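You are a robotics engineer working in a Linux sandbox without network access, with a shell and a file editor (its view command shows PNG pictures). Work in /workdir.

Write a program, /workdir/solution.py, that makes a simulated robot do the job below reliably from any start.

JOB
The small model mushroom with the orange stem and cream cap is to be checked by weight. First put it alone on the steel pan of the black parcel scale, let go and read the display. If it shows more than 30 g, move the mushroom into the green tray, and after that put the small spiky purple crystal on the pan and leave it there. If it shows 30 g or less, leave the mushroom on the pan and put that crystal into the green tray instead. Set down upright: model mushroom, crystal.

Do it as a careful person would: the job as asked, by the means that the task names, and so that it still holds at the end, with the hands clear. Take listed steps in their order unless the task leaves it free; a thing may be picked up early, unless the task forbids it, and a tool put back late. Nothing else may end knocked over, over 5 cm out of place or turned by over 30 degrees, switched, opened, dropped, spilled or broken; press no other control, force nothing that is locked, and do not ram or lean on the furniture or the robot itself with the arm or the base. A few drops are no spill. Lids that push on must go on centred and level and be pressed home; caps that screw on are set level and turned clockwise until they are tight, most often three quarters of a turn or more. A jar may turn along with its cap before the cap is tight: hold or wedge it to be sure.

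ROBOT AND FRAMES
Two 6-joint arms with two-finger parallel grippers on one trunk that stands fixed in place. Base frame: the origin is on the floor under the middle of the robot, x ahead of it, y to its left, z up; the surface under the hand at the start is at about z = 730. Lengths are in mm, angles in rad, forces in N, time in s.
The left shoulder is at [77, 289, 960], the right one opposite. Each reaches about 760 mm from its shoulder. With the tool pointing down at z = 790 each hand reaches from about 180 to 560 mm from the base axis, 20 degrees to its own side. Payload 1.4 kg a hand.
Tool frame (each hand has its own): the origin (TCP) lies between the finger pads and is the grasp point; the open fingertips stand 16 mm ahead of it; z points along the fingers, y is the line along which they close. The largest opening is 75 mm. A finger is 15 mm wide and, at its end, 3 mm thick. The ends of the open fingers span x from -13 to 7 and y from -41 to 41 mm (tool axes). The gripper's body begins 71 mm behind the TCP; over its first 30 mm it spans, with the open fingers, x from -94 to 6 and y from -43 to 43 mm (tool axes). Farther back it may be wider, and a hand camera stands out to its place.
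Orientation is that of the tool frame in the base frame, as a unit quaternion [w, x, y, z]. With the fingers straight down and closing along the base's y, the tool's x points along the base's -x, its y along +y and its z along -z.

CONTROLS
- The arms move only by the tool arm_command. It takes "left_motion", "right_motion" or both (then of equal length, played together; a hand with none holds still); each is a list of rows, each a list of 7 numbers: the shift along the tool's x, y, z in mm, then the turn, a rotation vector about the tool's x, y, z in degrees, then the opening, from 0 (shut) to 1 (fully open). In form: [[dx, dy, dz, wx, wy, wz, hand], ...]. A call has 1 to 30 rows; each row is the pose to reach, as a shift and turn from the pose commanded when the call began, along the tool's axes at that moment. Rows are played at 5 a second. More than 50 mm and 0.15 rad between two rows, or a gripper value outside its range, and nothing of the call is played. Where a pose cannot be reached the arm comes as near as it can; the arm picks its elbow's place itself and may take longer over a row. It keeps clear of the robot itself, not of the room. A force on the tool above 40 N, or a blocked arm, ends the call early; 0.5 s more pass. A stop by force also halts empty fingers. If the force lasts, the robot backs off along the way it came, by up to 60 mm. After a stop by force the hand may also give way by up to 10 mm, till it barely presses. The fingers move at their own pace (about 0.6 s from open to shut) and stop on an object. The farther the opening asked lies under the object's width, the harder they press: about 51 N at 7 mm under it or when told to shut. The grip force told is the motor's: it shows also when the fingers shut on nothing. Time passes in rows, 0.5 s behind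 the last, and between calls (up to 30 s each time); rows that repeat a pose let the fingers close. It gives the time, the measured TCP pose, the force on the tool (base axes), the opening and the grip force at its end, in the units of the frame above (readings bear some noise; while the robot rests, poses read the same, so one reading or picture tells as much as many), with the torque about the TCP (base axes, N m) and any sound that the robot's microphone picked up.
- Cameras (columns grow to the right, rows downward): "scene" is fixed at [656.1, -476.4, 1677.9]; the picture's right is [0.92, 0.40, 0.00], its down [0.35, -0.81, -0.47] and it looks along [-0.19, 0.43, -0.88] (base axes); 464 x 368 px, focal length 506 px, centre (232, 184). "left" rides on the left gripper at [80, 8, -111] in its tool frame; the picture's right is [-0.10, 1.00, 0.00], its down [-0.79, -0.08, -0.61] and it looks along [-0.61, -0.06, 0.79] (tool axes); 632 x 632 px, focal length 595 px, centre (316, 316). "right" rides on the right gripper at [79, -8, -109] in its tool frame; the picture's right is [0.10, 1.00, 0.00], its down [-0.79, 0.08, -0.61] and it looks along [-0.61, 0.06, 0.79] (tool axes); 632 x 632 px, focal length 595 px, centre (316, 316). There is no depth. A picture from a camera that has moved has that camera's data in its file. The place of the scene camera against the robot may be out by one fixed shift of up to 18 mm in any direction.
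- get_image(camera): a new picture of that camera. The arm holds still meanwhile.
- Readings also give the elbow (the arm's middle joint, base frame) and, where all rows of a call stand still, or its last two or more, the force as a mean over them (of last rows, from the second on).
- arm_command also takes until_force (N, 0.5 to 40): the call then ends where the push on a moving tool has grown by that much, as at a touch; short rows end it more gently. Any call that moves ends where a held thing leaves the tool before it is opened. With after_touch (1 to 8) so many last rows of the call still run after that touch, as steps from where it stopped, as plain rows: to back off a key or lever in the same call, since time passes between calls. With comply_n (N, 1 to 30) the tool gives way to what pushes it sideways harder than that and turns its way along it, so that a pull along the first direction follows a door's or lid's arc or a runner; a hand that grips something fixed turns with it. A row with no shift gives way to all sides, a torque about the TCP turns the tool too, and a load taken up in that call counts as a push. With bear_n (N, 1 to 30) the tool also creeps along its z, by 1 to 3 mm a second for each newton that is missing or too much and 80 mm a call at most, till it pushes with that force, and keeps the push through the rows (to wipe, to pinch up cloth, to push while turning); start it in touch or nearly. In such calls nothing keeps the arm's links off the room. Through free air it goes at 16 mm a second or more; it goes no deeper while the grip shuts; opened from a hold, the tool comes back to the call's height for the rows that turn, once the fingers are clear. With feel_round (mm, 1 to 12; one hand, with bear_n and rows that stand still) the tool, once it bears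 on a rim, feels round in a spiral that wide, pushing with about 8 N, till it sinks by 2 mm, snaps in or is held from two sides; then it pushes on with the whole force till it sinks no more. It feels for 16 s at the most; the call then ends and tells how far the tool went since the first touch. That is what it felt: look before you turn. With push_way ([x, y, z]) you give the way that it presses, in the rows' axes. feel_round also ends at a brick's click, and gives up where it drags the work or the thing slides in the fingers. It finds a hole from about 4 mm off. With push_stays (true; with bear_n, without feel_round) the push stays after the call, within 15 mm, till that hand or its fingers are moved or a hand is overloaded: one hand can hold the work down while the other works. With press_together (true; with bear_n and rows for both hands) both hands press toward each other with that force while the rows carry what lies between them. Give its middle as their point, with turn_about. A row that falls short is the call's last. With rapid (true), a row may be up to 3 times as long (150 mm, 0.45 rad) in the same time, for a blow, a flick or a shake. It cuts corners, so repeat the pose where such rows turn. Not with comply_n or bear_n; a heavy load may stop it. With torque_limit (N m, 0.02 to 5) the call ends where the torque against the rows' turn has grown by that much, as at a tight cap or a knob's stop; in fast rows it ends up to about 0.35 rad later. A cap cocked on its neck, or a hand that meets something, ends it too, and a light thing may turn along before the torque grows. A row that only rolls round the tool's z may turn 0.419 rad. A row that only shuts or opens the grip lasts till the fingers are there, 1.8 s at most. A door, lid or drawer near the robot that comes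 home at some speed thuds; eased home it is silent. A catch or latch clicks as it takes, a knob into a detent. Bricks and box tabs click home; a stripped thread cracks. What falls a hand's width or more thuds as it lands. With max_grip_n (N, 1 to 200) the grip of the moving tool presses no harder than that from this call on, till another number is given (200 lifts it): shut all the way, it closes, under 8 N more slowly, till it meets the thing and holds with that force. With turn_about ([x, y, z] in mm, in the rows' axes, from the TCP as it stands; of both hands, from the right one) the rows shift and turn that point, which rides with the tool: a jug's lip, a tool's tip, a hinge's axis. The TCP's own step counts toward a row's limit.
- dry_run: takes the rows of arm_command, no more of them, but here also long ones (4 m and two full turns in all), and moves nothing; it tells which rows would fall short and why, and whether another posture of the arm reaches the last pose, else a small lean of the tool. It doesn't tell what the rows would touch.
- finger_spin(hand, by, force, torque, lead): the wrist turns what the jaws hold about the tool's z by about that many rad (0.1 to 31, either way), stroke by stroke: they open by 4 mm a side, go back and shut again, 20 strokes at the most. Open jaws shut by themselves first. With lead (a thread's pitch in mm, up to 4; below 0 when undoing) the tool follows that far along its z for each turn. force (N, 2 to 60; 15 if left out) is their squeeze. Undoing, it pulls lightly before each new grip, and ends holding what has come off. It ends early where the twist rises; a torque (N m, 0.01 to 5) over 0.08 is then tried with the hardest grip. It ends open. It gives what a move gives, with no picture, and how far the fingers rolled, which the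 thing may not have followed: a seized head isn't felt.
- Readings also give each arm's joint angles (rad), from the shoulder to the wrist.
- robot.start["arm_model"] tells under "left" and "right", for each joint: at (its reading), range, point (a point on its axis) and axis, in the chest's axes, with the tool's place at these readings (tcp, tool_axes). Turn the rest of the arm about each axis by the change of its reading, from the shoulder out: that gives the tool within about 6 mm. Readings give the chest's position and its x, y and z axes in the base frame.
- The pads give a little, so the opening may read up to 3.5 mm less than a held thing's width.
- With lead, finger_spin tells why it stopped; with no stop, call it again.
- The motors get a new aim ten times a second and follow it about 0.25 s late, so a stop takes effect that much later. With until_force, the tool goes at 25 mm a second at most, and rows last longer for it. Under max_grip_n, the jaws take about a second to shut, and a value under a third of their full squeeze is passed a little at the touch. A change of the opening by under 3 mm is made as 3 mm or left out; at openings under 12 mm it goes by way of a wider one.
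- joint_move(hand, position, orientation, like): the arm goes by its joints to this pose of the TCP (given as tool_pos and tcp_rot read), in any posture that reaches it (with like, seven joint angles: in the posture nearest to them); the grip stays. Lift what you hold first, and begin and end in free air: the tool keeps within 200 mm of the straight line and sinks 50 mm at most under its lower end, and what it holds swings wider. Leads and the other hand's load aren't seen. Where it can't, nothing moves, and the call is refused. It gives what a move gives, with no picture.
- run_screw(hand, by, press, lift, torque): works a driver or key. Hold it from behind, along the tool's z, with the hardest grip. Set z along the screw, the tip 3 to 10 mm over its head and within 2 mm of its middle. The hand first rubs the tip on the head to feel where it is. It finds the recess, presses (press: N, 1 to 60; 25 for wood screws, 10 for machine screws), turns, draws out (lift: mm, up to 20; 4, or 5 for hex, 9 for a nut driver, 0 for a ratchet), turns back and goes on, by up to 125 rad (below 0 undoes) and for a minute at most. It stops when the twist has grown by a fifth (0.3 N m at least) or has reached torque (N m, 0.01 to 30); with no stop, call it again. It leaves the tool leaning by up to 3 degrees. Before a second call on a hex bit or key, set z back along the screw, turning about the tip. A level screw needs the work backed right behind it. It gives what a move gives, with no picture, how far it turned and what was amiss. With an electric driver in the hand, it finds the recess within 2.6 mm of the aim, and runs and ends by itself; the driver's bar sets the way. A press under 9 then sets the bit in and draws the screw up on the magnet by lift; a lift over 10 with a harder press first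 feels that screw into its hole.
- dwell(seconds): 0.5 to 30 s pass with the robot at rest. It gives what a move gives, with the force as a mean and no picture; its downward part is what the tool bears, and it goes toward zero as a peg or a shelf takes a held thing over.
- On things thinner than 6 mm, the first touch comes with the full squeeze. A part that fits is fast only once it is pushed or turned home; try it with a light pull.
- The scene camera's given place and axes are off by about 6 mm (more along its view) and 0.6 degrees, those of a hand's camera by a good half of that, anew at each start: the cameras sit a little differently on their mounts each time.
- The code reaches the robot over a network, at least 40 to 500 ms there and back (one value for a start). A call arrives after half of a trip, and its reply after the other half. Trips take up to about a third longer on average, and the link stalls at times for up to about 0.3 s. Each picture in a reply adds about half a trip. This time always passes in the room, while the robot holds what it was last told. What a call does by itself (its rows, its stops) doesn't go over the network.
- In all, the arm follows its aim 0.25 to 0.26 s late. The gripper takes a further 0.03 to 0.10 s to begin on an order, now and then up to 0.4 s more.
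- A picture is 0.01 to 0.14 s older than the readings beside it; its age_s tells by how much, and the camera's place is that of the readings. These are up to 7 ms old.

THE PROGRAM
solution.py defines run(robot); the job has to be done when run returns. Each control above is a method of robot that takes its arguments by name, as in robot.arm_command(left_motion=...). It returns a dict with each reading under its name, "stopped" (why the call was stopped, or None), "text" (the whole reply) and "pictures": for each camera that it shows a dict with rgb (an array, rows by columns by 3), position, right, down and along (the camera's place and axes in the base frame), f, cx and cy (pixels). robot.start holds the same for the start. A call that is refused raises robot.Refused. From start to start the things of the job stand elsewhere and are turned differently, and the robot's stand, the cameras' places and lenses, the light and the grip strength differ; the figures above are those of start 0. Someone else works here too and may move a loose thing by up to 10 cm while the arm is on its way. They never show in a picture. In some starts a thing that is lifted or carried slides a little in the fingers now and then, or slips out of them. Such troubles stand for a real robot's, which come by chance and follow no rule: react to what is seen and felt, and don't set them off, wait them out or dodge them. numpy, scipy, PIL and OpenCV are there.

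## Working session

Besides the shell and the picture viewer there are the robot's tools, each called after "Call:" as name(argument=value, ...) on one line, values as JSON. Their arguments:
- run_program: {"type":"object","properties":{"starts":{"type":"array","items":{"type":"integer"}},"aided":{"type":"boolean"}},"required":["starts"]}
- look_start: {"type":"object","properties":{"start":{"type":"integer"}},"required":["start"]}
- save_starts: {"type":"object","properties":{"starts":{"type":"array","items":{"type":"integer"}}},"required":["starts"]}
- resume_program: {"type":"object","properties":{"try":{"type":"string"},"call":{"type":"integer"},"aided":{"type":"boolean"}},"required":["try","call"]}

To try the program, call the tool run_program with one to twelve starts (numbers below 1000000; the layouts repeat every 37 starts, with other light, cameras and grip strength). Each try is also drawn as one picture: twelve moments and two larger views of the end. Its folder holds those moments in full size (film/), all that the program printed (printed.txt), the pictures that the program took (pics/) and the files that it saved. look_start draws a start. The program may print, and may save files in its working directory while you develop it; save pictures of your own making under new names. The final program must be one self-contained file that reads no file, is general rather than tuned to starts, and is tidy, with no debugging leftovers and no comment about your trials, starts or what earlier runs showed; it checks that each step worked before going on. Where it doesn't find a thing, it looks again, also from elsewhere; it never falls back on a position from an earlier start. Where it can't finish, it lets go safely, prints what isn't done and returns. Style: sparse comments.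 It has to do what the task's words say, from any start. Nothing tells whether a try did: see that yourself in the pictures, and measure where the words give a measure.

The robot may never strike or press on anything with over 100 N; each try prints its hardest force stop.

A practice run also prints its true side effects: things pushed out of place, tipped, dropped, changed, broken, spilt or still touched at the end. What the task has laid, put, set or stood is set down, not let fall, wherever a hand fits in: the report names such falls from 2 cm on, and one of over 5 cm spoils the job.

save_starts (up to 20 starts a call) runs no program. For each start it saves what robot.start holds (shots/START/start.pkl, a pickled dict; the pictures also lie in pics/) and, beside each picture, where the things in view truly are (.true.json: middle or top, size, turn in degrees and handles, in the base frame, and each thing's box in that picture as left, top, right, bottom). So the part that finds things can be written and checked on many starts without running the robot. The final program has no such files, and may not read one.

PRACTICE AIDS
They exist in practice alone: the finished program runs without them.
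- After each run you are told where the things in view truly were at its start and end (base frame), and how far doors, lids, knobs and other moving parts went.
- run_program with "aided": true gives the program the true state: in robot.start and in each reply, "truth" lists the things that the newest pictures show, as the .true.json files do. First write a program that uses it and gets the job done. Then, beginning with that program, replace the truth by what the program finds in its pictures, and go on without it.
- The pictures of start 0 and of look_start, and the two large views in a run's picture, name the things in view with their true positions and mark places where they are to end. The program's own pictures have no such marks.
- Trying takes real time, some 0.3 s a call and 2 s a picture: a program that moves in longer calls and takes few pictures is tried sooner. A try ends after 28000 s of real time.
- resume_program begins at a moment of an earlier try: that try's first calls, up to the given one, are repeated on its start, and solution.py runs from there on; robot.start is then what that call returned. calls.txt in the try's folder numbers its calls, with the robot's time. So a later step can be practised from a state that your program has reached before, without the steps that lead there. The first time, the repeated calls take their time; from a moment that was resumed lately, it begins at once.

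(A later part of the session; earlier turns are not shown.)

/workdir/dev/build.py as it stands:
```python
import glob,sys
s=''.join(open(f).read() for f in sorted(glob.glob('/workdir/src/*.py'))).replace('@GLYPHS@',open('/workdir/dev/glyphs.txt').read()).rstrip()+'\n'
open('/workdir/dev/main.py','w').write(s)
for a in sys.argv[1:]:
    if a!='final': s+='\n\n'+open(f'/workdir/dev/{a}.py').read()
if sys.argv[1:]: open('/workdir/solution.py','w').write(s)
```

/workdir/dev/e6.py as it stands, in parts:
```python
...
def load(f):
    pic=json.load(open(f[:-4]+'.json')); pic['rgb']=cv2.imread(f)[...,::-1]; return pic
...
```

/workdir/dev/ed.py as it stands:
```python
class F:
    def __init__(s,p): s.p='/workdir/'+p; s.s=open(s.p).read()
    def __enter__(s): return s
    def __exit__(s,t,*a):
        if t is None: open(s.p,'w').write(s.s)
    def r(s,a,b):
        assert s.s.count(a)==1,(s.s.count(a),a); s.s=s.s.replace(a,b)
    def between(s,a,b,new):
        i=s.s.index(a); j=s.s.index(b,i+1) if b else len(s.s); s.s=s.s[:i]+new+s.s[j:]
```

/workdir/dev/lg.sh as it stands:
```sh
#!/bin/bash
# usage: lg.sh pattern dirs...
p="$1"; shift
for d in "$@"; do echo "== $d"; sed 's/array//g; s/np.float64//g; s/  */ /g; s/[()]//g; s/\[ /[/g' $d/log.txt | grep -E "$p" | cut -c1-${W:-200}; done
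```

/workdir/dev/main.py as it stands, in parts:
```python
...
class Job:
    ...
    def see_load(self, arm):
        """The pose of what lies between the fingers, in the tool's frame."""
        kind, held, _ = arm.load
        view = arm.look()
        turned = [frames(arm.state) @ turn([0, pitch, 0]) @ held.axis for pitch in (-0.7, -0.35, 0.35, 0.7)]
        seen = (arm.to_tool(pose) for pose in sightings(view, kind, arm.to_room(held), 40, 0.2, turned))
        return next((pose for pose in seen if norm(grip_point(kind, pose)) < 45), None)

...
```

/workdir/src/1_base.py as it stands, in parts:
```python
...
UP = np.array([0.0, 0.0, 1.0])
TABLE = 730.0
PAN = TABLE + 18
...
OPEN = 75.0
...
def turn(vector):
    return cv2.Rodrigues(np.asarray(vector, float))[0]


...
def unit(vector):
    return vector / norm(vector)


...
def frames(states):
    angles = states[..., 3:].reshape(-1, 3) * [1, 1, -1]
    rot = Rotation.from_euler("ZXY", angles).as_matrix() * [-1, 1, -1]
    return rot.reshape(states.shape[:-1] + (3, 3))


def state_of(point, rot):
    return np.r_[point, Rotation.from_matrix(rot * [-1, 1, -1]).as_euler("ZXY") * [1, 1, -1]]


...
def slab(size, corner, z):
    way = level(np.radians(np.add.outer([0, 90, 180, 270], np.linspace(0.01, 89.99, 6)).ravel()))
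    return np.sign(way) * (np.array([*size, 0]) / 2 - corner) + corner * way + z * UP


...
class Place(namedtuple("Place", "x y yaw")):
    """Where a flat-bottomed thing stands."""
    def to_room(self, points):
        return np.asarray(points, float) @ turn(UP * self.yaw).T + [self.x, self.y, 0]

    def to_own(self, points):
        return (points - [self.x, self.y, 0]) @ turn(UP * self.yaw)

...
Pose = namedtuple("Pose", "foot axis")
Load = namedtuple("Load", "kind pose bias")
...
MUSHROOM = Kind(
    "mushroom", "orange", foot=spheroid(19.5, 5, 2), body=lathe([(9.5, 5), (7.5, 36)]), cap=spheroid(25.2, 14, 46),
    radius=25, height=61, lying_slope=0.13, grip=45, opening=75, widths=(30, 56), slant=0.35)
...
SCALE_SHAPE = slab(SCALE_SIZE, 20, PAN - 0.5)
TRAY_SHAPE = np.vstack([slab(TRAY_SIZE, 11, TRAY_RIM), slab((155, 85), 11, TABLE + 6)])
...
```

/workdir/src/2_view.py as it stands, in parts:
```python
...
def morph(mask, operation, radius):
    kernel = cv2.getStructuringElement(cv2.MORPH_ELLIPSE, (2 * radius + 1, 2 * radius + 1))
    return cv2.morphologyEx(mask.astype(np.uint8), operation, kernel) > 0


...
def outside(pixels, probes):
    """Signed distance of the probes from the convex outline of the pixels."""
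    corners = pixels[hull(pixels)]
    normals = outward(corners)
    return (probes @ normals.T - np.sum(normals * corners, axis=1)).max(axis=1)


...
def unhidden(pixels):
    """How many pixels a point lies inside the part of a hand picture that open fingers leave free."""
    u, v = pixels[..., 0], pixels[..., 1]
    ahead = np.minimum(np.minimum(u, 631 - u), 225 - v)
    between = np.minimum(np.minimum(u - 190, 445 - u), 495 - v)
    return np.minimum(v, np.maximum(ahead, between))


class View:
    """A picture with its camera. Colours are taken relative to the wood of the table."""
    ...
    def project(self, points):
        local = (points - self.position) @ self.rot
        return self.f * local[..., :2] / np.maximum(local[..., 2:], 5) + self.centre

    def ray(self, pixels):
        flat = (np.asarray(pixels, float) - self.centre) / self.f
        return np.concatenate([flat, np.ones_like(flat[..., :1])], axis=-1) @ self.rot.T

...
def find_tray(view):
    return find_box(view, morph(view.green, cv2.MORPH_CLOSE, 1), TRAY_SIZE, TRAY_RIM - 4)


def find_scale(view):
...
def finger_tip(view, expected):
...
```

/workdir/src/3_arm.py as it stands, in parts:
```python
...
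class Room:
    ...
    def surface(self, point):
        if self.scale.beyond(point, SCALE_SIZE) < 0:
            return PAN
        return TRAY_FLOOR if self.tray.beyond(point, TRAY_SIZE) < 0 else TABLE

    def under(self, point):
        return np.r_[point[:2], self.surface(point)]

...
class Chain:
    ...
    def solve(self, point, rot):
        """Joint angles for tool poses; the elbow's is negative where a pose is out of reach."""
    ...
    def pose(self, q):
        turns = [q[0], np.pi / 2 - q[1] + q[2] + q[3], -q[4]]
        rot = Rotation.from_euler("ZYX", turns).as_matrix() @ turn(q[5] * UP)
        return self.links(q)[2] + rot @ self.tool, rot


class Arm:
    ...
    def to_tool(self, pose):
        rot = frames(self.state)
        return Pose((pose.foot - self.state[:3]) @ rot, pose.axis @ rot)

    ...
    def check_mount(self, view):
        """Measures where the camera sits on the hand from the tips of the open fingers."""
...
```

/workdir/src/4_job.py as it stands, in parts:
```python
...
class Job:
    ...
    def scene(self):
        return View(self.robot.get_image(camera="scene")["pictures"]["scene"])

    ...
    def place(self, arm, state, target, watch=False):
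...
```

View /workdir/view/a.png

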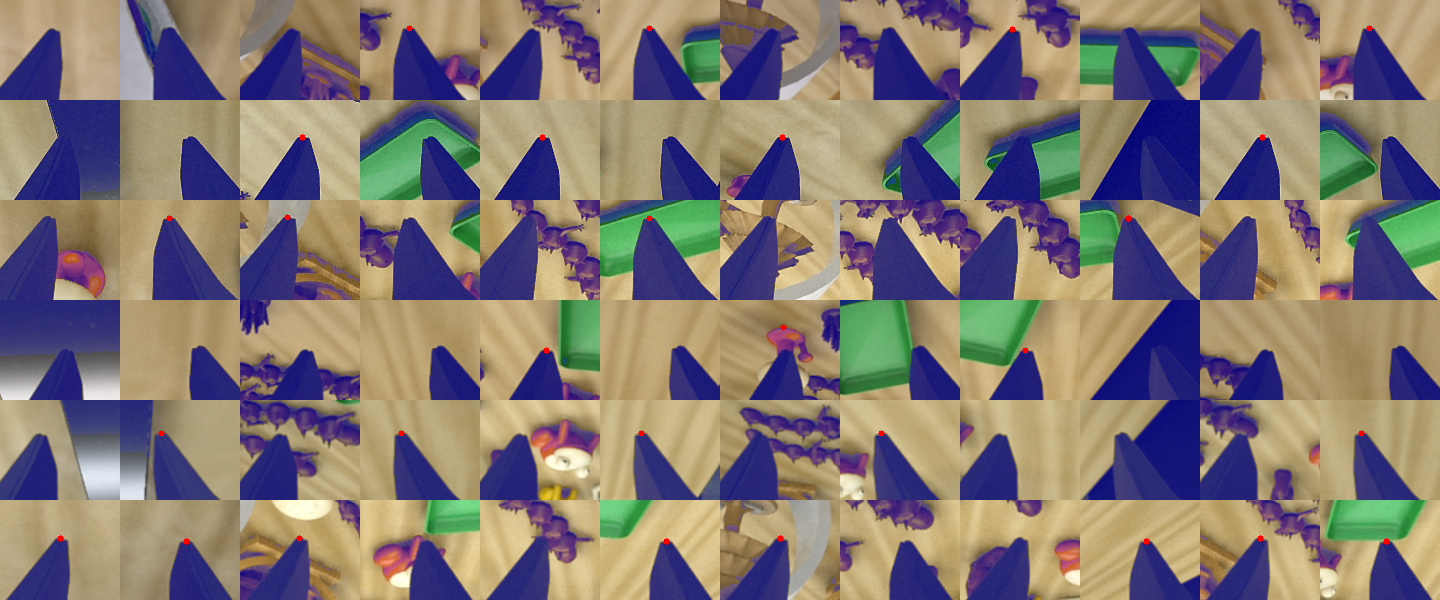

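```bash
cd /workdir && cp -r src dev/src_v1 && python3 - <<'E'
import sys; sys.path.insert(0,'dev')
from ed import F
with F('src/1_base.py') as f:
    f.r('SCALE_SIZE = (220, 170)','SCALE_SIZE = (219, 169)')
    f.r('slab((155, 85), 11, TABLE + 6)','slab((151, 81), 11, TABLE + 6)')
    f.r('TRAY_RIM = TABLE + 20','TRAY_RIM = TABLE + 21')
    f.r('''def wrap(angles):''','''def rotation_vector(rot):
    return Rotation.from_matrix(rot).as_rotvec()


def wrap(angles):''')
with F('src/2_view.py') as f:
    f.between('def finger_tip','def match_blob','''def finger_tip(view, expected):
    u, v = np.round(expected).astype(int)
    labels, _ = ndimage.label(((view.light < -0.6) & ~view.orange)[v - 40:v + 70, u - 65:u + 65])
    finger = labels == np.bincount(labels[-1], minlength=2)[1:].argmax() + 1
    widths = finger.sum(axis=1)
    top = np.argmax(widths >= 3)
    if 3 <= top <= 80 and 13 < widths[top + 10] < 30 and 28 < widths[top + 25] < 48:
        return np.array([u - 65 + np.nonzero(finger[top + 3])[0].mean(), v - 40 + top])
    return None


def register(view, pivot, spread, scale, tray):
    """Fits the camera to the outlines of the scale and the tray.

    Each column of spread is a shift and a turn about the pivot that one unit of error gives.
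    Returns the errors, their covariance and the tray's place.
    """
    position, rot = view.position, view.rot

    def border(mask):
        edge = mask & ~morph(mask, cv2.MORPH_ERODE, 1) & morph(view.wood, cv2.MORPH_DILATE, 4)
        pixels = np.argwhere(edge)[::2, ::-1].astype(float)
        return pixels[unhidden(pixels) > 2]

    def nudged(x):
        return Place(*(np.array(tray) + x[-3:] * [4, 4, 0.02]))

    def misses(x, edges):
        error = spread @ x[:-3]
        skew = turn(error[3:])
        view.position, view.rot = pivot + skew @ (position - pivot) + error[:3], skew @ rot
        shapes = (scale.to_room(SCALE_SHAPE), nudged(x).to_room(TRAY_SHAPE))
        return [outside(view.project(shape), pixels) + 1.1 for shape, pixels in zip(shapes, edges)]

    def residuals(x, edges, width):
        off = np.concatenate(misses(x, edges)) / width
        return np.r_[0.5 * off / np.sqrt(1 + off ** 2), x]

    borders = [border(morph(view.grey, cv2.MORPH_OPEN, 3)), border(morph(view.green, cv2.MORPH_OPEN, 2))]
    doubtful = [unit(row) for row in spread[3:] if norm(row) > 0.025]
    fits = []
    for x in [0 * spread[0]] + [sign * row for row in doubtful for sign in (1, -1)]:
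        x = np.r_[x, 0, 0, 0]
        for width in (25, 10, 4, 1.5):
            close = [pixels[abs(off) < 3 * width] for pixels, off in zip(borders, misses(x, borders))]
            fit = least_squares(residuals, x, args=(close, width), max_nfev=12)
            x = fit.x
        fits.append(([int(np.sum(abs(off) < 2)) for off in misses(x, borders)], x, fit.jac))
    hits, x, slopes = max(fits, key=lambda item: sum(item[0]) - 2 * item[1] @ item[1])
    view.position, view.rot = position, rot
    if (hits[0] if doubtful else sum(hits)) < 120 or norm(x) > 6:
        return None
    return x[:-3], np.linalg.inv(slopes.T @ slopes)[:-3, :-3], nudged(x)


''')
with F('src/3_arm.py') as f:
    f.r('''    FRICTION_LAG =''','''    # Errors of the readings: an offset of each joint and a shift of the whole arm.
    FIRST_DOUBT = np.diag([0.025, 0.025, 0.025, 0.06, 0.04, 0.05, 20, 14, 8]) ** 2
    FRESH_DOUBT = np.diag([0.002, 0.003, 0.003, 0.006, 0.005, 0.005, 2, 2, 2]) ** 2
    TIPS = np.array([[5.5, -39.3, 15.4], [5.5, 39.3, 15.4]])
    FRICTION_LAG =''')
    f.r('self.shift, self.skew = np.zeros(3), np.eye(3)','self.errors, self.doubt = np.zeros(9), self.FIRST_DOUBT')
    f.r('''        self.eye_errors = []
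        self.check_mount(self.view)
''','''        self.tip_pixels = ([], [])
        self.note_tips()
''')
    f.r('''    @property
    def state(self):
        return state_of(self.point + self.shift, self.skew @ self.rot)
''','''    def true_pose(self, errors):
        point, rot = self.chain.pose(self.chain.solve(self.point, self.rot) + errors[:6])
        return point + errors[6:], rot

    @property
    def state(self):
        return state_of(*self.true_pose(self.errors))
''')
    f.r('''        rot = frames(self.state)
        return Pose((pose.foot - self.state[:3]) @ rot, pose.axis @ rot)''','''        point, rot = self.true_pose(self.errors)
        return Pose((pose.foot - point) @ rot, pose.axis @ rot)''')
    f.r('''        rot = frames(self.state)
        return Pose(self.state[:3] + rot @ pose.foot, rot @ pose.axis)''','''        point, rot = self.true_pose(self.errors)
        return Pose(point + rot @ pose.foot, rot @ pose.axis)''')
    f.r('self.chain.solve(states[..., :3] - self.shift, self.skew.T @ frames(states))','self.chain.solve(states[..., :3] - self.errors[6:], frames(states)) - self.errors[:6]')
    f.r('''[np.r_[(p - point) @ rot, Rotation.from_matrix(rot.T @ r).as_rotvec(degrees=True),
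                          self.opening / OPEN].tolist() for p, r in batch]''','''[np.r_[(p - point) @ rot, np.degrees(rotation_vector(rot.T @ r)), self.opening / OPEN].tolist()
                    for p, r in batch]''')
    f.r('Rotation.from_matrix(r0.T @ r1).magnitude()','norm(rotation_vector(r0.T @ r1))')
    f.r('5, axis=-2) + self.shift','5, axis=-2) + self.errors[6:]')
    f.between('    def check_mount',None,'''    def note_tips(self):
        if self.width > OPEN - 1.5:
            for seen, expected in zip(self.tip_pixels, self.view.project(self.TIPS @ self.rot.T + self.point)):
                pixel = finger_tip(self.view, expected)
                if pixel is not None:
                    seen.append(pixel)

    def true_eye(self):
        """Where the camera sits on the hand, judged by the tips of the open fingers."""
        if not all(self.tip_pixels):
            return self.eye
        rays = self.view.ray([np.median(seen, axis=0) for seen in self.tip_pixels]) @ self.view.rot @ self.eye_rot.T
        depths = np.linalg.lstsq((rays * [[1], [-1]]).T, self.TIPS[0] - self.TIPS[1], rcond=None)[0]
        eye = (self.TIPS - rays * depths[:, None]).mean(axis=0)
        return eye if norm(eye - self.eye) < 13 else self.eye

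    def look(self):
        self.view = View(self.robot.get_image(camera=self.side)["pictures"][self.side], self.view.reference)
        self.rot = self.view.rot @ self.eye_rot.T
        self.point = self.view.position - self.rot @ self.eye
        self.note_tips()
        return self.placed_view()

    def placed_view(self):
        eye, (point, rot) = self.true_eye(), self.true_pose(self.errors)
        self.view.position, self.view.rot = point + rot @ eye, rot @ self.eye_rot
        return self.view

    def sensitivity(self):
        """The tool's shift and turn for each of the errors."""
        point, rot = self.true_pose(self.errors)
        poses = [self.true_pose(self.errors + step) for step in 1e-4 * np.eye(9)]
        return 1e4 * np.array([np.r_[p - point, rotation_vector(r @ rot.T)] for p, r in poses]).T

    def align(self):
        """Improves the errors from the scale and the tray in the last picture; tells whether they showed."""
        room, root = self.room, np.linalg.cholesky(self.doubt + self.FRESH_DOUBT)
        fit = register(self.view, self.state[:3], self.sensitivity() @ root, room.scale, room.tray)
        if fit is not None:
            self.errors, self.doubt, room.tray = self.errors + root @ fit[0], root @ fit[1] @ root.T, fit[2]
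            self.placed_view()
        return fit is not None

    def correct_height(self, rise):
        slope, doubt = self.sensitivity()[2], self.doubt + self.FRESH_DOUBT
        gain = doubt @ slope / (slope @ doubt @ slope + 3)
        self.errors, self.doubt = self.errors + gain * rise, doubt - np.outer(gain, slope @ doubt)


''')
with F('src/4_job.py') as f:
    f.r('arm.shift = arm.shift + self.room.under(pose.foot) - pose.foot','arm.correct_height(self.room.surface(pose.foot) - pose.foot[2])')
E
python3 dev/build.py; cat > dev/e13.py <<'E'
# replay all hand pictures through align
from e6 import *
for d in sys.argv[1:]:
    s=int(d.split('start')[1])
    class R:
        start=pickle.load(open(f'shots/{s}/start.pkl','rb'))
        def get_image(camera): return {'pictures':{camera:R.pic}}
    j=Job(R); arms={a.side:a for a in j.arms}
    fs=[f for f in sorted(glob.glob(d+'/pics/*.png')) if 'scene' not in f]
    T={t['name']:t for t in json.load(open(f'shots/{s}/pics/000_scene.true.json'))['things'][::-1]}
    sv=View(load(sorted(glob.glob(d+'/pics/*scene.png'))[1])); j.room.scale,j.room.tray=find_scale(sv),find_tray(sv)
    rel=np.array(T['finished parts tray']['centre'][:2])-T['parcel scale']['centre'][:2]
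    for f in fs[:]: 
        R.pic=load(f); arms[f[:-4].split('_')[-1]].look()
    print(d,[(a.true_eye()-a.eye,[len(t) for t in a.tip_pixels],[np.ptp(t,axis=0).max() for t in a.tip_pixels]) for a in j.arms])
    for f in fs[2:]:
        a=arms[f[:-4].split('_')[-1]]; R.pic=load(f); v=a.look()
        fr=[np.mean(unhidden(v.project(sh))>0) for sh in j.room.shapes(0)]
        if (fr[0]<.6 if not a.errors.any() else max(fr)<.2): continue
        s0=a.state; t=time.time(); ok=a.align(); ds=a.state-s0
        print(f[-13:-4].strip('/'),np.int32(s0*[1,1,1,57,57,57]),np.array(fr),ok,ds*[1,1,1,57,57,57],'tray',j.room.scale.to_own(np.r_[j.room.tray[:2],0])[:2]-rel,'%.1fs'%(time.time()-t))
E
python3 dev/e13.py runs/009_start10 runs/009_start7 runs/009_start5 | sed 's/np.float64//g; s/  */ /g'
```

```text
runs/009_start10 [(array([ 4.4, 3.4, -3.8]), [5, 12], [(0.5), (1.0)]), (array([ 0.9, -0.9, 0.4]), [12, 20], [(41.5), (41.5)])]
018_right [ 343 -190 1062 57 0 25] [1. 1.] True [-4.6 14.5 11.1 3. -3.6 4.1] tray [0.6 1.5] 0.6s
025_right [ 345 -181 1058 57 0 25] [1. 1.] True [ 1. -1.6 -0.2 -0.1 0.2 0.1] tray [0.9 1.8] 0.1s
034_left [ 221 236 1035 -27 0 17] [1. 1.] True [-0.1 3.3 5. -3.7 3.7 3.4] tray [-1. -0.1] 0.5s
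042_right [ 532 -306 822 63 0 13] [0. 0.2] False [0. 0. 0. 0. 0. 0.] tray [-1. -0.1] 0.1s
056_right [ 548 -274 824 63 -1 14] [0. 0.3] False [0. 0. 0. 0. 0. 0.] tray [-1. -0.1] 0.1s
059_right [390 87 826 48 1 15] [0.2 0. ] False [0. 0. 0. 0. 0. 0.] tray [-1. -0.1] 0.1s
062_right [395 95 808 48 2 15] [0.2 0. ] False [0. 0. 0. 0. 0. 0.] tray [-1. -0.1] 0.1s
072_right [367 62 844 48 2 15] [0.4 0. ] True [ 2.1 -6.2 -8.4 0. -0.1 -0.8] tray [-1. -0.1] 0.1s
076_left [286 109 877 -39 -1 9] [0.4 0. ] True [-0.4 4.9 -2. 0.1 -0.1 -0.5] tray [-1. -0.1] 0.1s
079_left [267 143 849 -40 -3 -16] [0.4 0. ] True [ 0.8 -2.5 0.1 -0.2 0.2 0.1] tray [-1. -0.1] 0.1s
084_left [327 116 843 -31 0 49] [0.4 1. ] True [-2.4 3.6 0.3 -0.1 -0.1 -0.1] tray [-7.6 2. ] 0.1s
087_left [319 127 841 -32 0 49] [0.5 1. ] True [-1.2 -1.4 -0.1 -0.3 -0. -0.1] tray [-9. 2.7] 0.1s
089_left [389 78 799 -32 0 49] [0.2 0.6] True [-0.5 -0.4 -0.7 -0.1 0. 0.1] tray [-5.1 1.4] 0.1s
095_left [391 81 793 -32 0 49] [0.2 0.6] True [ 0.2 1.4 -0.3 0.1 0.1 0.1] tray [-1.3 -1.2] 0.1s
096_left [391 82 792 -32 0 49] [0.2 0.6] True [-0.5 0.4 0.2 0. -0. 0.1] tray [ 0.4 -3. ] 0.1s
101_left [391 81 818 -32 0 49] [0.2 0.9] True [-0.8 0.7 0.2 -0.1 0.1 -0.2] tray [-3.9 -0.5] 0.1s
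104_left [633 29 815 -23 1 48] [0. 0.5] True [-2. -2.2 -0.8 -0.1 0. -0.2] tray [-1. 2.8] 0.1s
107_left [633 28 787 -23 1 48] [0. 0.5] True [-1.6 0.7 -0.7 -0. 0. -0.2] tray [0.5 2.3] 0.1s
118_left [555 66 826 -23 1 48] [0. 0.8] True [ 2.4 0.6 0.9 0.1 -0.1 0. ] tray [-2.7 1.6] 0.1s
130_right [ 338 -183 882 23 0 15] [0. 0.8] False [0. 0. 0. 0. 0. 0.] tray [-2.7 1.6] 0.1s
132_right [ 441 -144 807 48 0 28] [0.2 0.8] True [-0.8 2.6 3.9 0.2 0.1 0.2] tray [-1.7 -1.8] 0.1s
134_right [ 436 -143 809 49 0 29] [0.2 0.8] True [ 0.3 -0.3 0.7 -0. -0. -0.1] tray [-1.5 -1.6] 0.1s
137_right [ 456 -123 766 49 0 29] [0.2 0.7] True [ 0.3 -0.5 0.7 0. -0.1 -0.2] tray [-3.2 -1.8] 0.1s
140_right [ 455 -121 757 48 0 28] [0.2 0.7] True [-0.4 -0.1 0.4 0.1 -0.1 -0.2] tray [-3.5 -2.9] 0.1s
141_right [ 454 -121 757 48 0 28] [0.2 0.7] True [-0.3 -0.4 0.5 0.1 -0. -0.1] tray [-3.5 -3. ] 0.1s
145_right [ 454 -122 801 48 0 28] [0.2 0.8] False [0. 0. 0. 0. 0. 0.] tray [-3.5 -3. ] 0.1s
148_right [416 106 800 48 1 28] [0.2 0. ] False [0. 0. 0. 0. 0. 0.] tray [-3.5 -3. ] 0.1s
151_right [419 109 784 48 1 28] [0.2 0. ] False [0. 0. 0. 0. 0. 0.] tray [-3.5 -3. ] 0.1s
162_right [395 82 823 48 1 29] [0.2 0. ] True [-2.1 -0.8 -5.7 0. 0.2 0.2] tray [-3.5 -3. ] 0.1s
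runs/009_start7 [(array([ 0.2, -1.5, 0.8]), [13, 12], [(1.0), (110.0)]), (array([ 1.5, 2.2, -5.4]), [18, 15], [(41.0), (40.5)])]
019_right [ 230 -31 1034 26 0 17] [1. 1.] True [ 9.5 9.7 -1.8 2.6 -1.8 0.3] tray [-1.7 0.5] 0.4s
026_right [ 294 -147 1002 -14 -1 24] [0.2 0. ] False [0. 0. 0. 0. 0. 0.] tray [-1.7 0.5] 0.1s
029_right [ 296 -151 1001 2 0 24] [0.2 0. ] True [ 0.2 2.5 0.3 0. 0.2 -0. ] tray [-1.7 0.5] 0.0s
034_right [ 296 -146 1001 16 0 24] [0.2 0.5] True [-0.4 -1.1 0.1 0. -0. 0.1] tray [-1.7 -0.1] 0.1s
036_right [ 296 -146 1002 -5 0 24] [0.2 0. ] False [0. 0. 0. 0. 0. 0.] tray [-1.7 -0.1] 0.0s
039_right [ 236 -27 1031 26 0 17] [1. 1.] True [ 0.5 -0.3 -0. -0. -0.2 -0.1] tray [-2.1 0.5] 0.1s
056_left [ 230 248 1058 -20 0 25] [0.8 1. ] True [ 3.5 15.4 -9.8 -1.4 -0.9 -4.3] tray [-0.3 -0.1] 0.5s
077_right [428 105 811 47 0 19] [0.2 0.4] True [ 3.5 -4.3 -0.5 -0. -0.2 0.1] tray [-0.9 -0.2] 0.1s
080_right [431 100 792 47 0 19] [0.2 0.4] False [0. 0. 0. 0. 0. 0.] tray [-0.9 -0.2] 0.1s
090_right [405 71 831 47 0 19] [0.4 0.5] True [-1.6 1.6 -0.7 0.2 0. -0.1] tray [-1.1 -0.9] 0.1s
094_left [289 137 882 -37 1 8] [0.5 0. ] True [ 8.2 3.7 3.9 0.1 -0. -0.4] tray [-1.1 -0.9] 0.1s
096_left [296 173 872 -53 0 -18] [0.3 0. ] True [ 2.2 -1.3 -0.3 -0. 0.3 0.2] tray [-1.1 -0.9] 0.1s
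102_left [380 136 838 -28 1 34] [0.5 0. ] True [-2.4 1.7 -0.5 0. -0. -0.2] tray [-2.7 -1.8] 0.1s
108_left [373 162 910 -26 0 16] [0.5 0.4] True [-0.5 -0.4 1. -0. -0.1 -0.1] tray [-2.4 0.9] 0.1s
110_left [428 113 836 -28 1 33] [0.5 0. ] True [ 0.5 0.2 -0.8 -0. 0. 0. ] tray [-3.6 0.2] 0.1s
113_left [428 112 837 -28 1 33] [0.5 0. ] True [-0.6 0.1 -0.9 -0.1 0. -0.1] tray [-3.6 0.2] 0.1s
115_left [486 81 801 -28 1 34] [0.2 0. ] True [-1.5 -1.9 1. -0.2 0.1 -0.1] tray [-3.6 0.2] 0.1s
117_left [484 79 794 -28 1 34] [0.2 0. ] True [-0. -0.2 0.1 -0.1 0. 0. ] tray [-3.6 0.2] 0.1s
118_left [484 79 794 -28 1 34] [0.2 0. ] True [ 0. -0.1 -0.1 -0. 0. 0. ] tray [-3.6 0.2] 0.1s
123_left [483 79 816 -28 1 33] [0.2 0.1] True [-0.2 1.4 -1.3 0.1 0.1 -0.2] tray [-3.6 0.4] 0.0s
125_left [670 178 814 -11 0 34] [0. 0.4] True [-4.4 -0.1 -0.2 0.1 -0.1 -0.4] tray [2.7 3.3] 0.1s
128_left [665 177 785 -11 0 33] [0. 0.4] True [-0. 0. 0.6 0. -0.1 -0. ] tray [2.7 3.4] 0.1s
139_left [598 191 820 -11 0 33] [0. 0.7] True [ 3.3 0.7 1.1 -0.1 -0.1 0.2] tray [-1. 2.4] 0.1s
144_right [352 -79 795 37 0 29] [0.5 1. ] True [ 2.4 0.2 2.1 -0. 0.1 0.2] tray [-5.7 -1.4] 0.1s
147_right [345 -76 802 37 0 29] [0.6 1. ] True [-0.8 0.6 0.1 0.2 0.2 -0.2] tray [-7.3 -3.8] 0.1s
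149_right [369 -56 759 37 0 29] [0.4 0.9] True [-0.1 -0.3 1.2 0.2 -0.1 -0. ] tray [-12.8 -6.7] 0.1s
153_right [371 -59 751 37 0 29] [0.4 0.9] True [-1.1 -0.5 1.1 0.1 0. -0.2] tray [-16.5 -8.1] 0.1s
154_right [370 -59 752 38 0 29] [0.4 0.9] True [-0.6 -0.9 0.7 0.1 0. -0.1] tray [-18.5 -8.8] 0.1s
158_right [372 -55 798 38 0 30] [0.4 1. ] True [ 1.9 -1.5 -0. -0.2 -0. -0.1] tray [-12.9 -5.8] 0.1s
161_right [436 105 799 47 -1 31] [0.2 0.5] True [ 0.9 0.1 -2.9 -0. -0. 0.1] tray [-11.7 -8.1] 0.1s
163_right [435 107 789 47 0 32] [0.2 0.5] True [-0. -0.4 -0.8 0. -0. -0.1] tray [-11.7 -8.1] 0.1s
166_right [435 107 774 47 0 31] [0.2 0.4] False [0. 0. 0. 0. 0. 0.] tray [-11.7 -8.1] 0.1s
177_right [413 83 816 47 0 33] [0.2 0.5] True [ 1.5 2. -1.5 -0. 0. 0.2] tray [-7. -4.4] 0.1s
runs/009_start5 [(array([-1.3, 3. , 3.3]), [19, 11], [(43.5), (59.323529411764696)]), (array([-3.8, 0.3, 1. ]), [16, 14], [(1.0), (0.5)])]
018_right [ 224 -58 1033 23 0 16] [1. 1.] True [-26.4 9.9 7.3 5.8 0.3 3.2] tray [-1.5 0.3] 0.5s
026_right [ 293 -147 1004 -14 -1 25] [0.2 0.2] False [0. 0. 0. 0. 0. 0.] tray [-1.5 0.3] 0.1s
029_right [ 295 -149 1008 2 -1 25] [0.2 0.1] True [-0.1 -5.7 -1.5 -0.1 -0.2 0.1] tray [-2.2 0. ] 0.1s
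034_right [ 295 -152 1005 16 -2 26] [0.2 0.5] True [-0. -1.6 1.2 0.1 0.1 -0. ] tray [-1.4 -0.5] 0.1s
036_right [ 294 -155 1005 -6 -2 25] [0.2 0.1] True [-0.5 0.7 -0.3 0. 0.1 -0.1] tray [-2. -0.6] 0.0s
038_right [ 226 -62 1032 23 0 17] [1. 1.] True [ 0.2 1.6 -0.7 -0.1 0.2 0. ] tray [-1.5 0.3] 0.1s
047_left [ 290 149 1007 -28 0 25] [0.6 1. ] True [-21.9 -0.3 -4.9 0.2 0.6 -2.4] tray [-1.6 0. ] 0.5s
050_left [ 269 150 1005 17 2 24] [0.5 0.5] True [ 0.5 -0.4 -0.6 -0.2 0.3 -0.2] tray [-2.3 -0.3] 0.1s
052_left [ 266 150 1004 -5 1 23] [0.6 1. ] True [-0.4 0.4 0.6 0.1 -0. 0.1] tray [-1.7 0.4] 0.1s
055_left [233 72 928 9 2 7] [0.8 0.8] True [2.9 1.1 1.1 0.1 0.3 0. ] tray [-3.1 -0.2] 0.1s
079_right [457 86 820 43 -1 39] [0.2 0.5] True [ 0.4 -5. -5.4 0.2 -0.5 -0.5] tray [-4.3 -2.5] 0.1s
082_right [459 83 805 43 -2 39] [0.2 0.5] True [-0.1 0.1 -0. 0.1 -0.1 -0. ] tray [-4.8 -2.7] 0.1s
098_right [400 23 833 44 -2 40] [0.5 0.6] True [-2. -1.2 2.2 0.3 0.2 -0.2] tray [-5.9 -3. ] 0.1s
102_left [313 108 875 -37 0 8] [0.3 0. ] True [-1. -1.4 0.8 0. -0. 0.1] tray [-5.9 -3. ] 0.1s
104_left [296 129 863 -38 0 -16] [0.2 0. ] True [ 1.4 -2.3 -0.1 0. -0.1 0.3] tray [-5.9 -3. ] 0.1s
110_left [385 118 825 -28 -1 39] [0.5 0.7] True [-4. 3.8 -1.2 -0.1 0.1 0. ] tray [-5.9 0.1] 0.1s
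114_left [390 118 837 -28 -1 39] [0.5 0.7] True [-0.7 -1.8 -1.1 -0.2 -0.1 0.1] tray [-4. 0.] 0.1s
116_left [463 78 799 -28 -1 40] [0.2 0.3] True [ 1.7 1.9 -0.6 0.1 0. 0. ] tray [-4.6 -0.2] 0.1s
119_left [459 76 791 -28 -1 39] [0.2 0.2] True [-0.4 0.1 0.2 -0. 0.1 -0.1] tray [-5.6 -0.6] 0.1s
120_left [459 76 791 -28 -1 39] [0.2 0.2] True [-0.1 -0.1 0.1 -0. 0. -0. ] tray [-5.7 -0.6] 0.1s
125_left [458 76 814 -29 -1 39] [0.2 0.3] True [ 0.2 0.3 -1.4 0.1 -0.1 -0. ] tray [-5.1 2.3] 0.1s
128_left [641 88 808 -19 -1 39] [0. 0.4] True [-4.2 0.7 0.9 0.1 -0. -0.1] tray [-0.6 3.9] 0.1s
131_left [636 89 788 -19 -1 39] [0. 0.5] True [-0.1 0.4 0.5 0. -0. 0. ] tray [-0.5 3.5] 0.1s
143_left [559 116 821 -18 -1 39] [0. 0.8] True [ 1.3 0.2 -0.2 -0.3 -0.3 -0. ] tray [-1.5 3.4] 0.1s
167_left [437 80 790 -29 -1 29] [0.2 0.2] False [0. 0. 0. 0. 0. 0.] tray [-1.5 3.4] 0.1s
169_left [441 82 790 -29 -3 30] [0.2 0.2] False [0. 0. 0. 0. 0. 0.] tray [-1.5 3.4] 0.1s
172_left [440 81 777 -29 -2 30] [0.2 0.2] False [0. 0. 0. 0. 0. 0.] tray [-1.5 3.4] 0.1s
185_left [412 95 812 -29 -3 31] [0.3 0.3] True [ 1.9 -1.9 -0.1 -0.1 0.1 0.3] tray [-2.6 1.4] 0.1s
```

```bash
cd /workdir && python3 - <<'E'
import sys; sys.path.insert(0,'dev')
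from ed import F
with F('src/2_view.py') as f:
    f.r('def register(view, pivot, spread, scale, tray):\n    """Fits the camera to the outlines of the scale and the tray.','def register(view, pivot, spread, scale, tray, play):\n    """Fits the camera to the outlines of the scale and the tray, which may be off by about play mm.')
    f.r('x[-3:] * [4, 4, 0.02]','play * x[-3:] * [1, 1, 0.005]')
with F('src/3_arm.py') as f:
    f.r('def align(self):','def align(self, play=0):')
    f.r('room.scale, room.tray)\n        if fit','room.scale, room.tray, play)\n        if fit')
E
python3 dev/build.py; cat > dev/e13.py <<'E'
from e6 import *
import re
E=[]
for d in sys.argv[1:]:
    s=int(d.split('start')[1])
    class R:
        start=pickle.load(open(f'shots/{s}/start.pkl','rb'))
        def get_image(camera): return {'pictures':{camera:R.pic}}
    j=Job(R); arms={a.side:a for a in j.arms}
    allf=sorted(glob.glob(d+'/pics/*.png'))[3:]
    calls=[int(l.split()[0].strip(':')) for l in open(d+'/calls.txt') if 'get_image' in l]
    assert len(calls)==len(allf)
    log=open(d+'/log.txt').read().splitlines()
    T={t['name']:t for t in json.load(open(f'shots/{s}/pics/000_scene.true.json'))['things'][::-1]}
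    sv=View(load(allf[0])); j.room.scale,j.room.tray=find_scale(sv),find_tray(sv)
    for f in allf[:22]: 
        if 'scene' not in f: R.pic=load(f); arms[f[:-4].split('_')[-1]].look()
    for a in j.arms: a.width=0
    for n,f in zip(calls,allf):
        if 'scene' in f: continue
        L=[l for l in log if f' #{n} ' in l]; what=L[0].split()[2] if L else ''
        a=arms[f[:-4].split('_')[-1]]; R.pic=load(f); v=a.look()
        if what=='calibrate': a.align(4)
        if what=='display_face': a.align()
        if what=='measure' and a.side=='left' and a.state[2]>815 and j.room.surface(a.state[:3]+40*a.rot[:,2])==PAN: a.align()
        if what=='check_hold':
            t=np.array(eval(L[0].split('true')[1])[0])
            if norm(t[:2]-T['finished parts tray']['centre'][:2])<60 and t[2]>788:
                a.load=Load(MUSHROOM,a.to_tool(Pose(a.state[:3]-45*UP,UP)),None); p=j.see_load(a)
                if p is None: continue
                def err():
                    q=a.to_room(p); return q.foot+30.5*q.axis-np.r_[j.room.tray[:2],0]-(t-np.r_[T['finished parts tray']['centre'][:2],0])
                e0=err(); ok=a.align(); print(s,e0,ok,err()); E.append(np.r_[e0,err()])
print(np.mean(E,0),np.std(E,0))
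E
python3 dev/e13.py runs/009_* runs/008*; W=230 dev/lg.sh 'check_hold|nudge|measure mush|grip' runs/009_start7 | tail -42 | head -24
```

```text
1 [-0.   3.2  4.7] True [-3.7  1.4  2.8]
11 [1.9 4.5 2.7] True [-2.   0.4  2.2]
2 [-0.3  5.7  2.8] True [-0.1  0.6  1.8]
3 [-5.   5.3  2. ] True [-6.3  1.2  2.1]
4 [1.6 6.  2.3] True [-2.5  2.3  2.1]
4 [-3.7 -1.   3.5] True [-2.6  2.1  2.2]
5 [2.6 2.2 3.5] True [-2.8  1.2  2.6]
7 [4.6 6.1 3.3] True [-1.9  0.5  2.7]
8 [-1.7  3.6  5. ] True [-3.6  0.4  2.6]
9 [-1.5 -4.   5.8] True [-7.   1.8  2. ]
0 [-3.8  2.8  0.2] True [-5.8  0.5  2.1]
12 [2.5 2.4 3.8] True [-2.2 -0.5  2.1]
6 [1.2 3.  4. ] True [-3.3  1.   2.4]
[-0.1  3.1  3.4 -3.4  1.   2.3] [2.8 2.8 1.4 1.9 0.7 0.3]
103.5 #61 check_hold grip in tool [2.9 -0.9 0.2] axis [0.5 0.3] foot [422.1 98.7 772.1] true [421.0, 86.0, 799.0], 1
106.0 #64 check_hold grip in tool [3. -0.9 0.1] axis [0.6 0.4] foot [421.6 98.3 754.3] true [421.0, 86.0, 781.0], 1
107.9 #65 nudge [0.4 0.2 -3. ] [423.7 102.2 798.5]
109.2 #66 nudge [0.2 -0.2 -3. ] [424.8 101.8 798.2]
110.2 #67 nudge [-0.4 -0. -3. ] [424.4 102.8 798. ]
111.3 #68 nudge [0. 0. 6.6] [424.2 102.8 798.5]
113.0 #69 grip 57.0 57.0 [424. 102.8 798.3]
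114.7 #70 grip 75 75.0 [424. 102.8 798.3]
116.6 #72 measure mushroom [427. , 98.7, 751.3], [0., 0.] exp [422.7 100.1 752.4] true [423.0, 87.0, 779.0], 0
139.0 #82 measure mushroom [477.6, 70.8, 755.7], [0., 0.] exp [427. 98.7 751.3] true [478.0, 69.0, 779.0], 0
142.5 #83 grip 75.0 75.0 [369.9 130. 843.9]
150.3 #87 measure mushroom [478.9, 71.9, 750.8], [0., 0.] exp [485.8 82.1 748. ] true [478.0, 69.0, 779.0], 0
153.5 #89 measure mushroom [476.9, 71.2, 755. ], [0., 0.] exp [478.9 71.9 750.8] true [478.0, 69.0, 779.0], 0
156.5 #91 measure mushroom [477.5, 71. , 755.9], [0., 0.] exp [476.9 71.2 755. ] true [478.0, 69.0, 779.0], 0
160.2 #93 measure mushroom [477.3, 74.6, 754.5], [0., 0.] exp [477.5 71. 755.9] true [478.0, 69.0, 779.0], 0
162.7 #95 measure mushroom [477.4, 75. , 754.4], [0., 0.] exp [477.3 74.6 754.5] true [478.0, 69.0, 779.0], 0
167.3 #97 grip 0 48.4 [477.5 73.3 793.3]
170.0 #100 check_hold grip in tool [3.8 1.3 -4.6] axis [0.1 -0.3] foot [472. 77. 771.6] true [477.0, 70.0, 799.0], 0
175.1 #102 check_hold grip in tool [3.8 1.2 -4.4] axis [0.5 -0.2] foot [659.5 177.4 770.9] true [655.0, 164.0, 798.0], 2
178.1 #105 check_hold grip in tool [3.6 1.2 -4. ] axis [0.9 -0.1] foot [658.9 177.1 741.1] true [655.0, 164.0, 769.0], 2
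180.2 #106 nudge [0.4 0.3 -3. ] [664.6 175.3 783.5]
181.3 #107 nudge [0.3 0. -3. ] [665.4 175.2 781.2]
182.5 #108 nudge [-0.1 0.1 -3. ] [666.3 175. 781. ]
183.6 #109 nudge [-0.5 0.2 -3. ] [667.6 175.2 781.2]
```

```bash
cd /workdir && ls runs/009_start10/film; python3 - <<'E'
import cv2,glob,numpy as np
for pat in ('pics/*scene.png','film/*.png'):
    fs=sorted(glob.glob('runs/009_start10/'+pat)); a=cv2.imread(fs[0],0)
    print(a.shape)
    for f in fs:
        b=cv2.imread(f,0)
        if b.shape!=a.shape: continue
        k=a.shape[1]/464; y0,y1,x0,x1=[int(v*k) for v in (290,350,135,250)]
        m=cv2.matchTemplate(b[y0-8:y1+8,x0-8:x1+8],a[y0:y1,x0:x1],cv2.TM_CCOEFF_NORMED); _,v,_,l=cv2.minMaxLoc(m)
        print(f[-22:],round(v,3),l[0]-8,l[1]-8)
E
sed -n 28,50p runs/009_start10/calls.txt | cut -c1-120
```

```text
00_0s.png
01_13s.png
02_36s.png
03_60s.png
04_74s.png
05_95s.png
06_104s.png
07_125s.png
08_143s.png
09_164s.png
10_186s.png
11_191s.png
(368, 464)
t10/pics/000_scene.png 1.0 0 0
t10/pics/004_scene.png 0.992 0 0
t10/pics/036_scene.png 0.994 0 0
t10/pics/060_scene.png 0.955 -3 1
t10/pics/081_scene.png 0.954 -2 0
t10/pics/082_scene.png 0.954 -2 0
t10/pics/105_scene.png 0.954 -2 0
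t10/pics/121_scene.png 0.954 -2 0
t10/pics/128_scene.png 0.954 -2 0
t10/pics/149_scene.png 0.955 -3 1
t10/pics/164_scene.png 0.954 -2 0
t10/pics/165_scene.png 0.955 -2 0
(400, 640)
28 43.3 s get_image
29 47.1 s arm_command
30 47.2 s get_image
31 54.1 s arm_command
32 54.1 s get_image
33 55.5 s arm_command
34 56.4 s arm_command
35 56.5 s get_image
36 58.5 s arm_command
37 58.6 s get_image
38 59.6 s arm_command
39 60.4 s arm_command
40 61.2 s arm_command
41 61.3 s get_image
42 61.6 s get_image
43 64.4 s arm_command
44 65.8 s arm_command
45 66.6 s arm_command
46 67.4 s arm_command
47 67.5 s get_image
48 73.7 s arm_command
49 73.8 s get_image
50 74.1 s get_imageTraceback (most recent call last):
  File "<stdin>", line 9, in <module>
cv2.error: OpenCV(4.12.0) /io/opencv/modules/imgproc/src/templmatch.cpp:587: error: (-215:Assertion failed) corr.rows <= img.rows + templ.rows - 1 && corr.cols <= img.cols + templ.cols - 1 in function 'crossCorr'
```

```bash
cd /workdir && grep -n "def align\|play\|TRAY_RIM =" src/*.py | head; python3 - <<'E'
import cv2,glob,numpy as np
fs=sorted(glob.glob('runs/009_start10/film/*.png'))[2:5]
ims=[cv2.resize(cv2.imread(f)[230:400,180:430],None,fx=2,fy=2,interpolation=2) for f in fs]
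h=[cv2.resize(cv2.imread(f'runs/009_start10/pics/{n}_right.png'),(375,375)) for n in ('023','020','039','056')]
cv2.imwrite('view/a.png',np.vstack([np.hstack(ims),np.hstack(h)]))
a=cv2.imread(fs[0],0)
for f in fs:
    b=cv2.imread(f,0); y0,y1,x0,x1=330,388,215,320
    print(f,cv2.minMaxLoc(cv2.matchTemplate(b[y0-8:y1+8,x0-8:x1+8],a[y0:y1,x0:x1],cv2.TM_CCOEFF_NORMED))[1::2])
E
```

```text
src/1_base.py:23:TRAY_RIM = TABLE + 21
src/2_view.py:199:def register(view, pivot, spread, scale, tray, play):
src/2_view.py:200:    """Fits the camera to the outlines of the scale and the tray, which may be off by about play mm.
src/2_view.py:213:        return Place(*(np.array(tray) + play * x[-3:] * [1, 1, 0.005]))
src/2_view.py:363:# ---------------------------------------------------------------- the display
src/2_view.py:372:def display_face(view, scale):
src/2_view.py:373:    """The display window, upright and 240 by 96 pixels, or None where it is not wholly seen."""
src/3_arm.py:369:    def align(self, play=0):
src/3_arm.py:372:        fit = register(self.view, self.state[:3], self.sensitivity() @ root, room.scale, room.tray, play)
src/4_job.py:350:    def read_display(self):
runs/009_start10/film/02_36s.png (1.0, (8, 8))
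runs/009_start10/film/03_60s.png (0.9273645281791687, (4, 10))
runs/009_start10/film/04_74s.png (0.9645928740501404, (5, 9))
```

View /workdir/view/a.png

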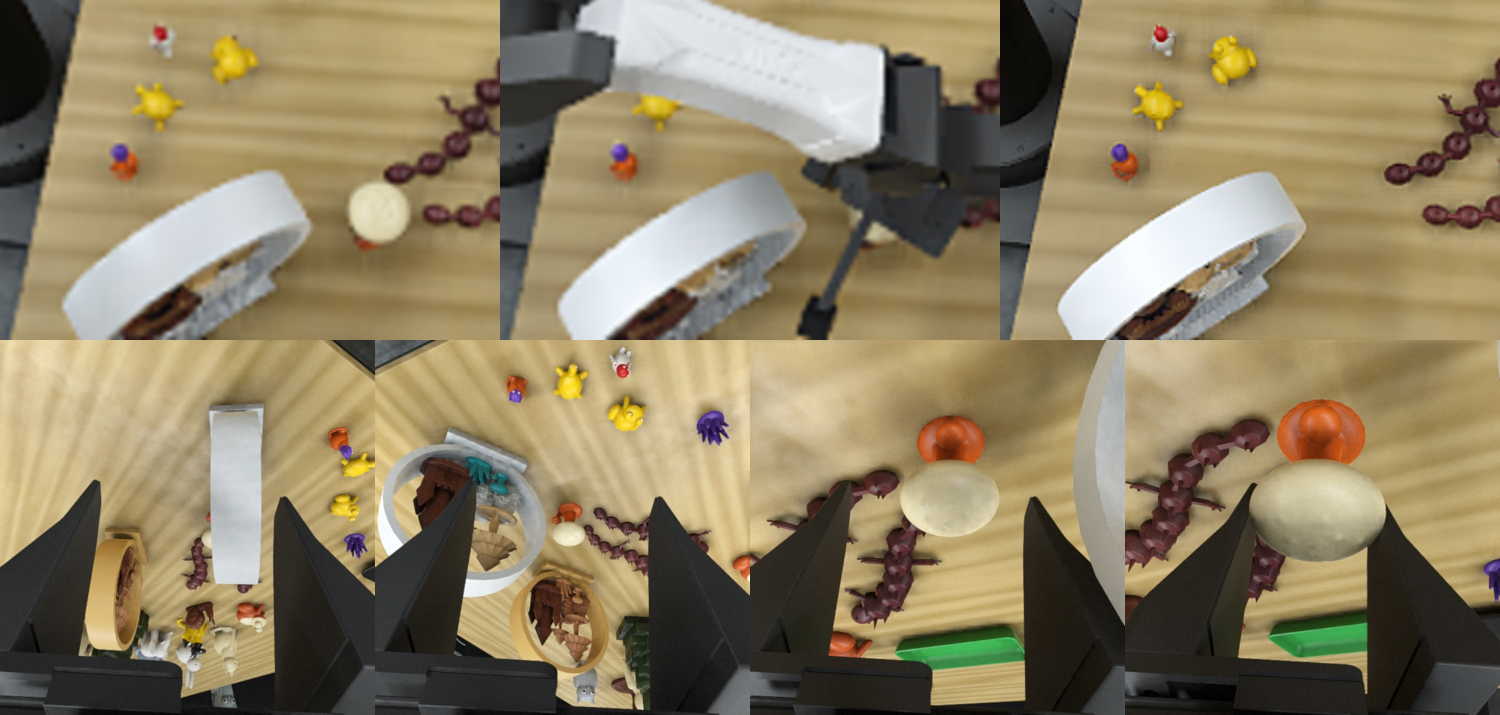

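```bash
cd /workdir && grep -E " grip 0" runs/009_start10/log.txt; python3 - <<'E'
import cv2,numpy as np
h=[cv2.imread(f'runs/009_start10/pics/{n}_right.png')[220:] for n in ('056','145')]
im=np.uint8(255*(np.hstack(h)/255)**.55)
cv2.imwrite('view/a.png',im)
E
```

```text
 64.4 #43 grip 0 48.1 [ 537.1 -282.2  779.1]
118.1 #82 grip 0 47.7 [391.9  85.5 793.7]
168.9 #121 grip 0 32.1 [ 452.  -126.   751.7]
```

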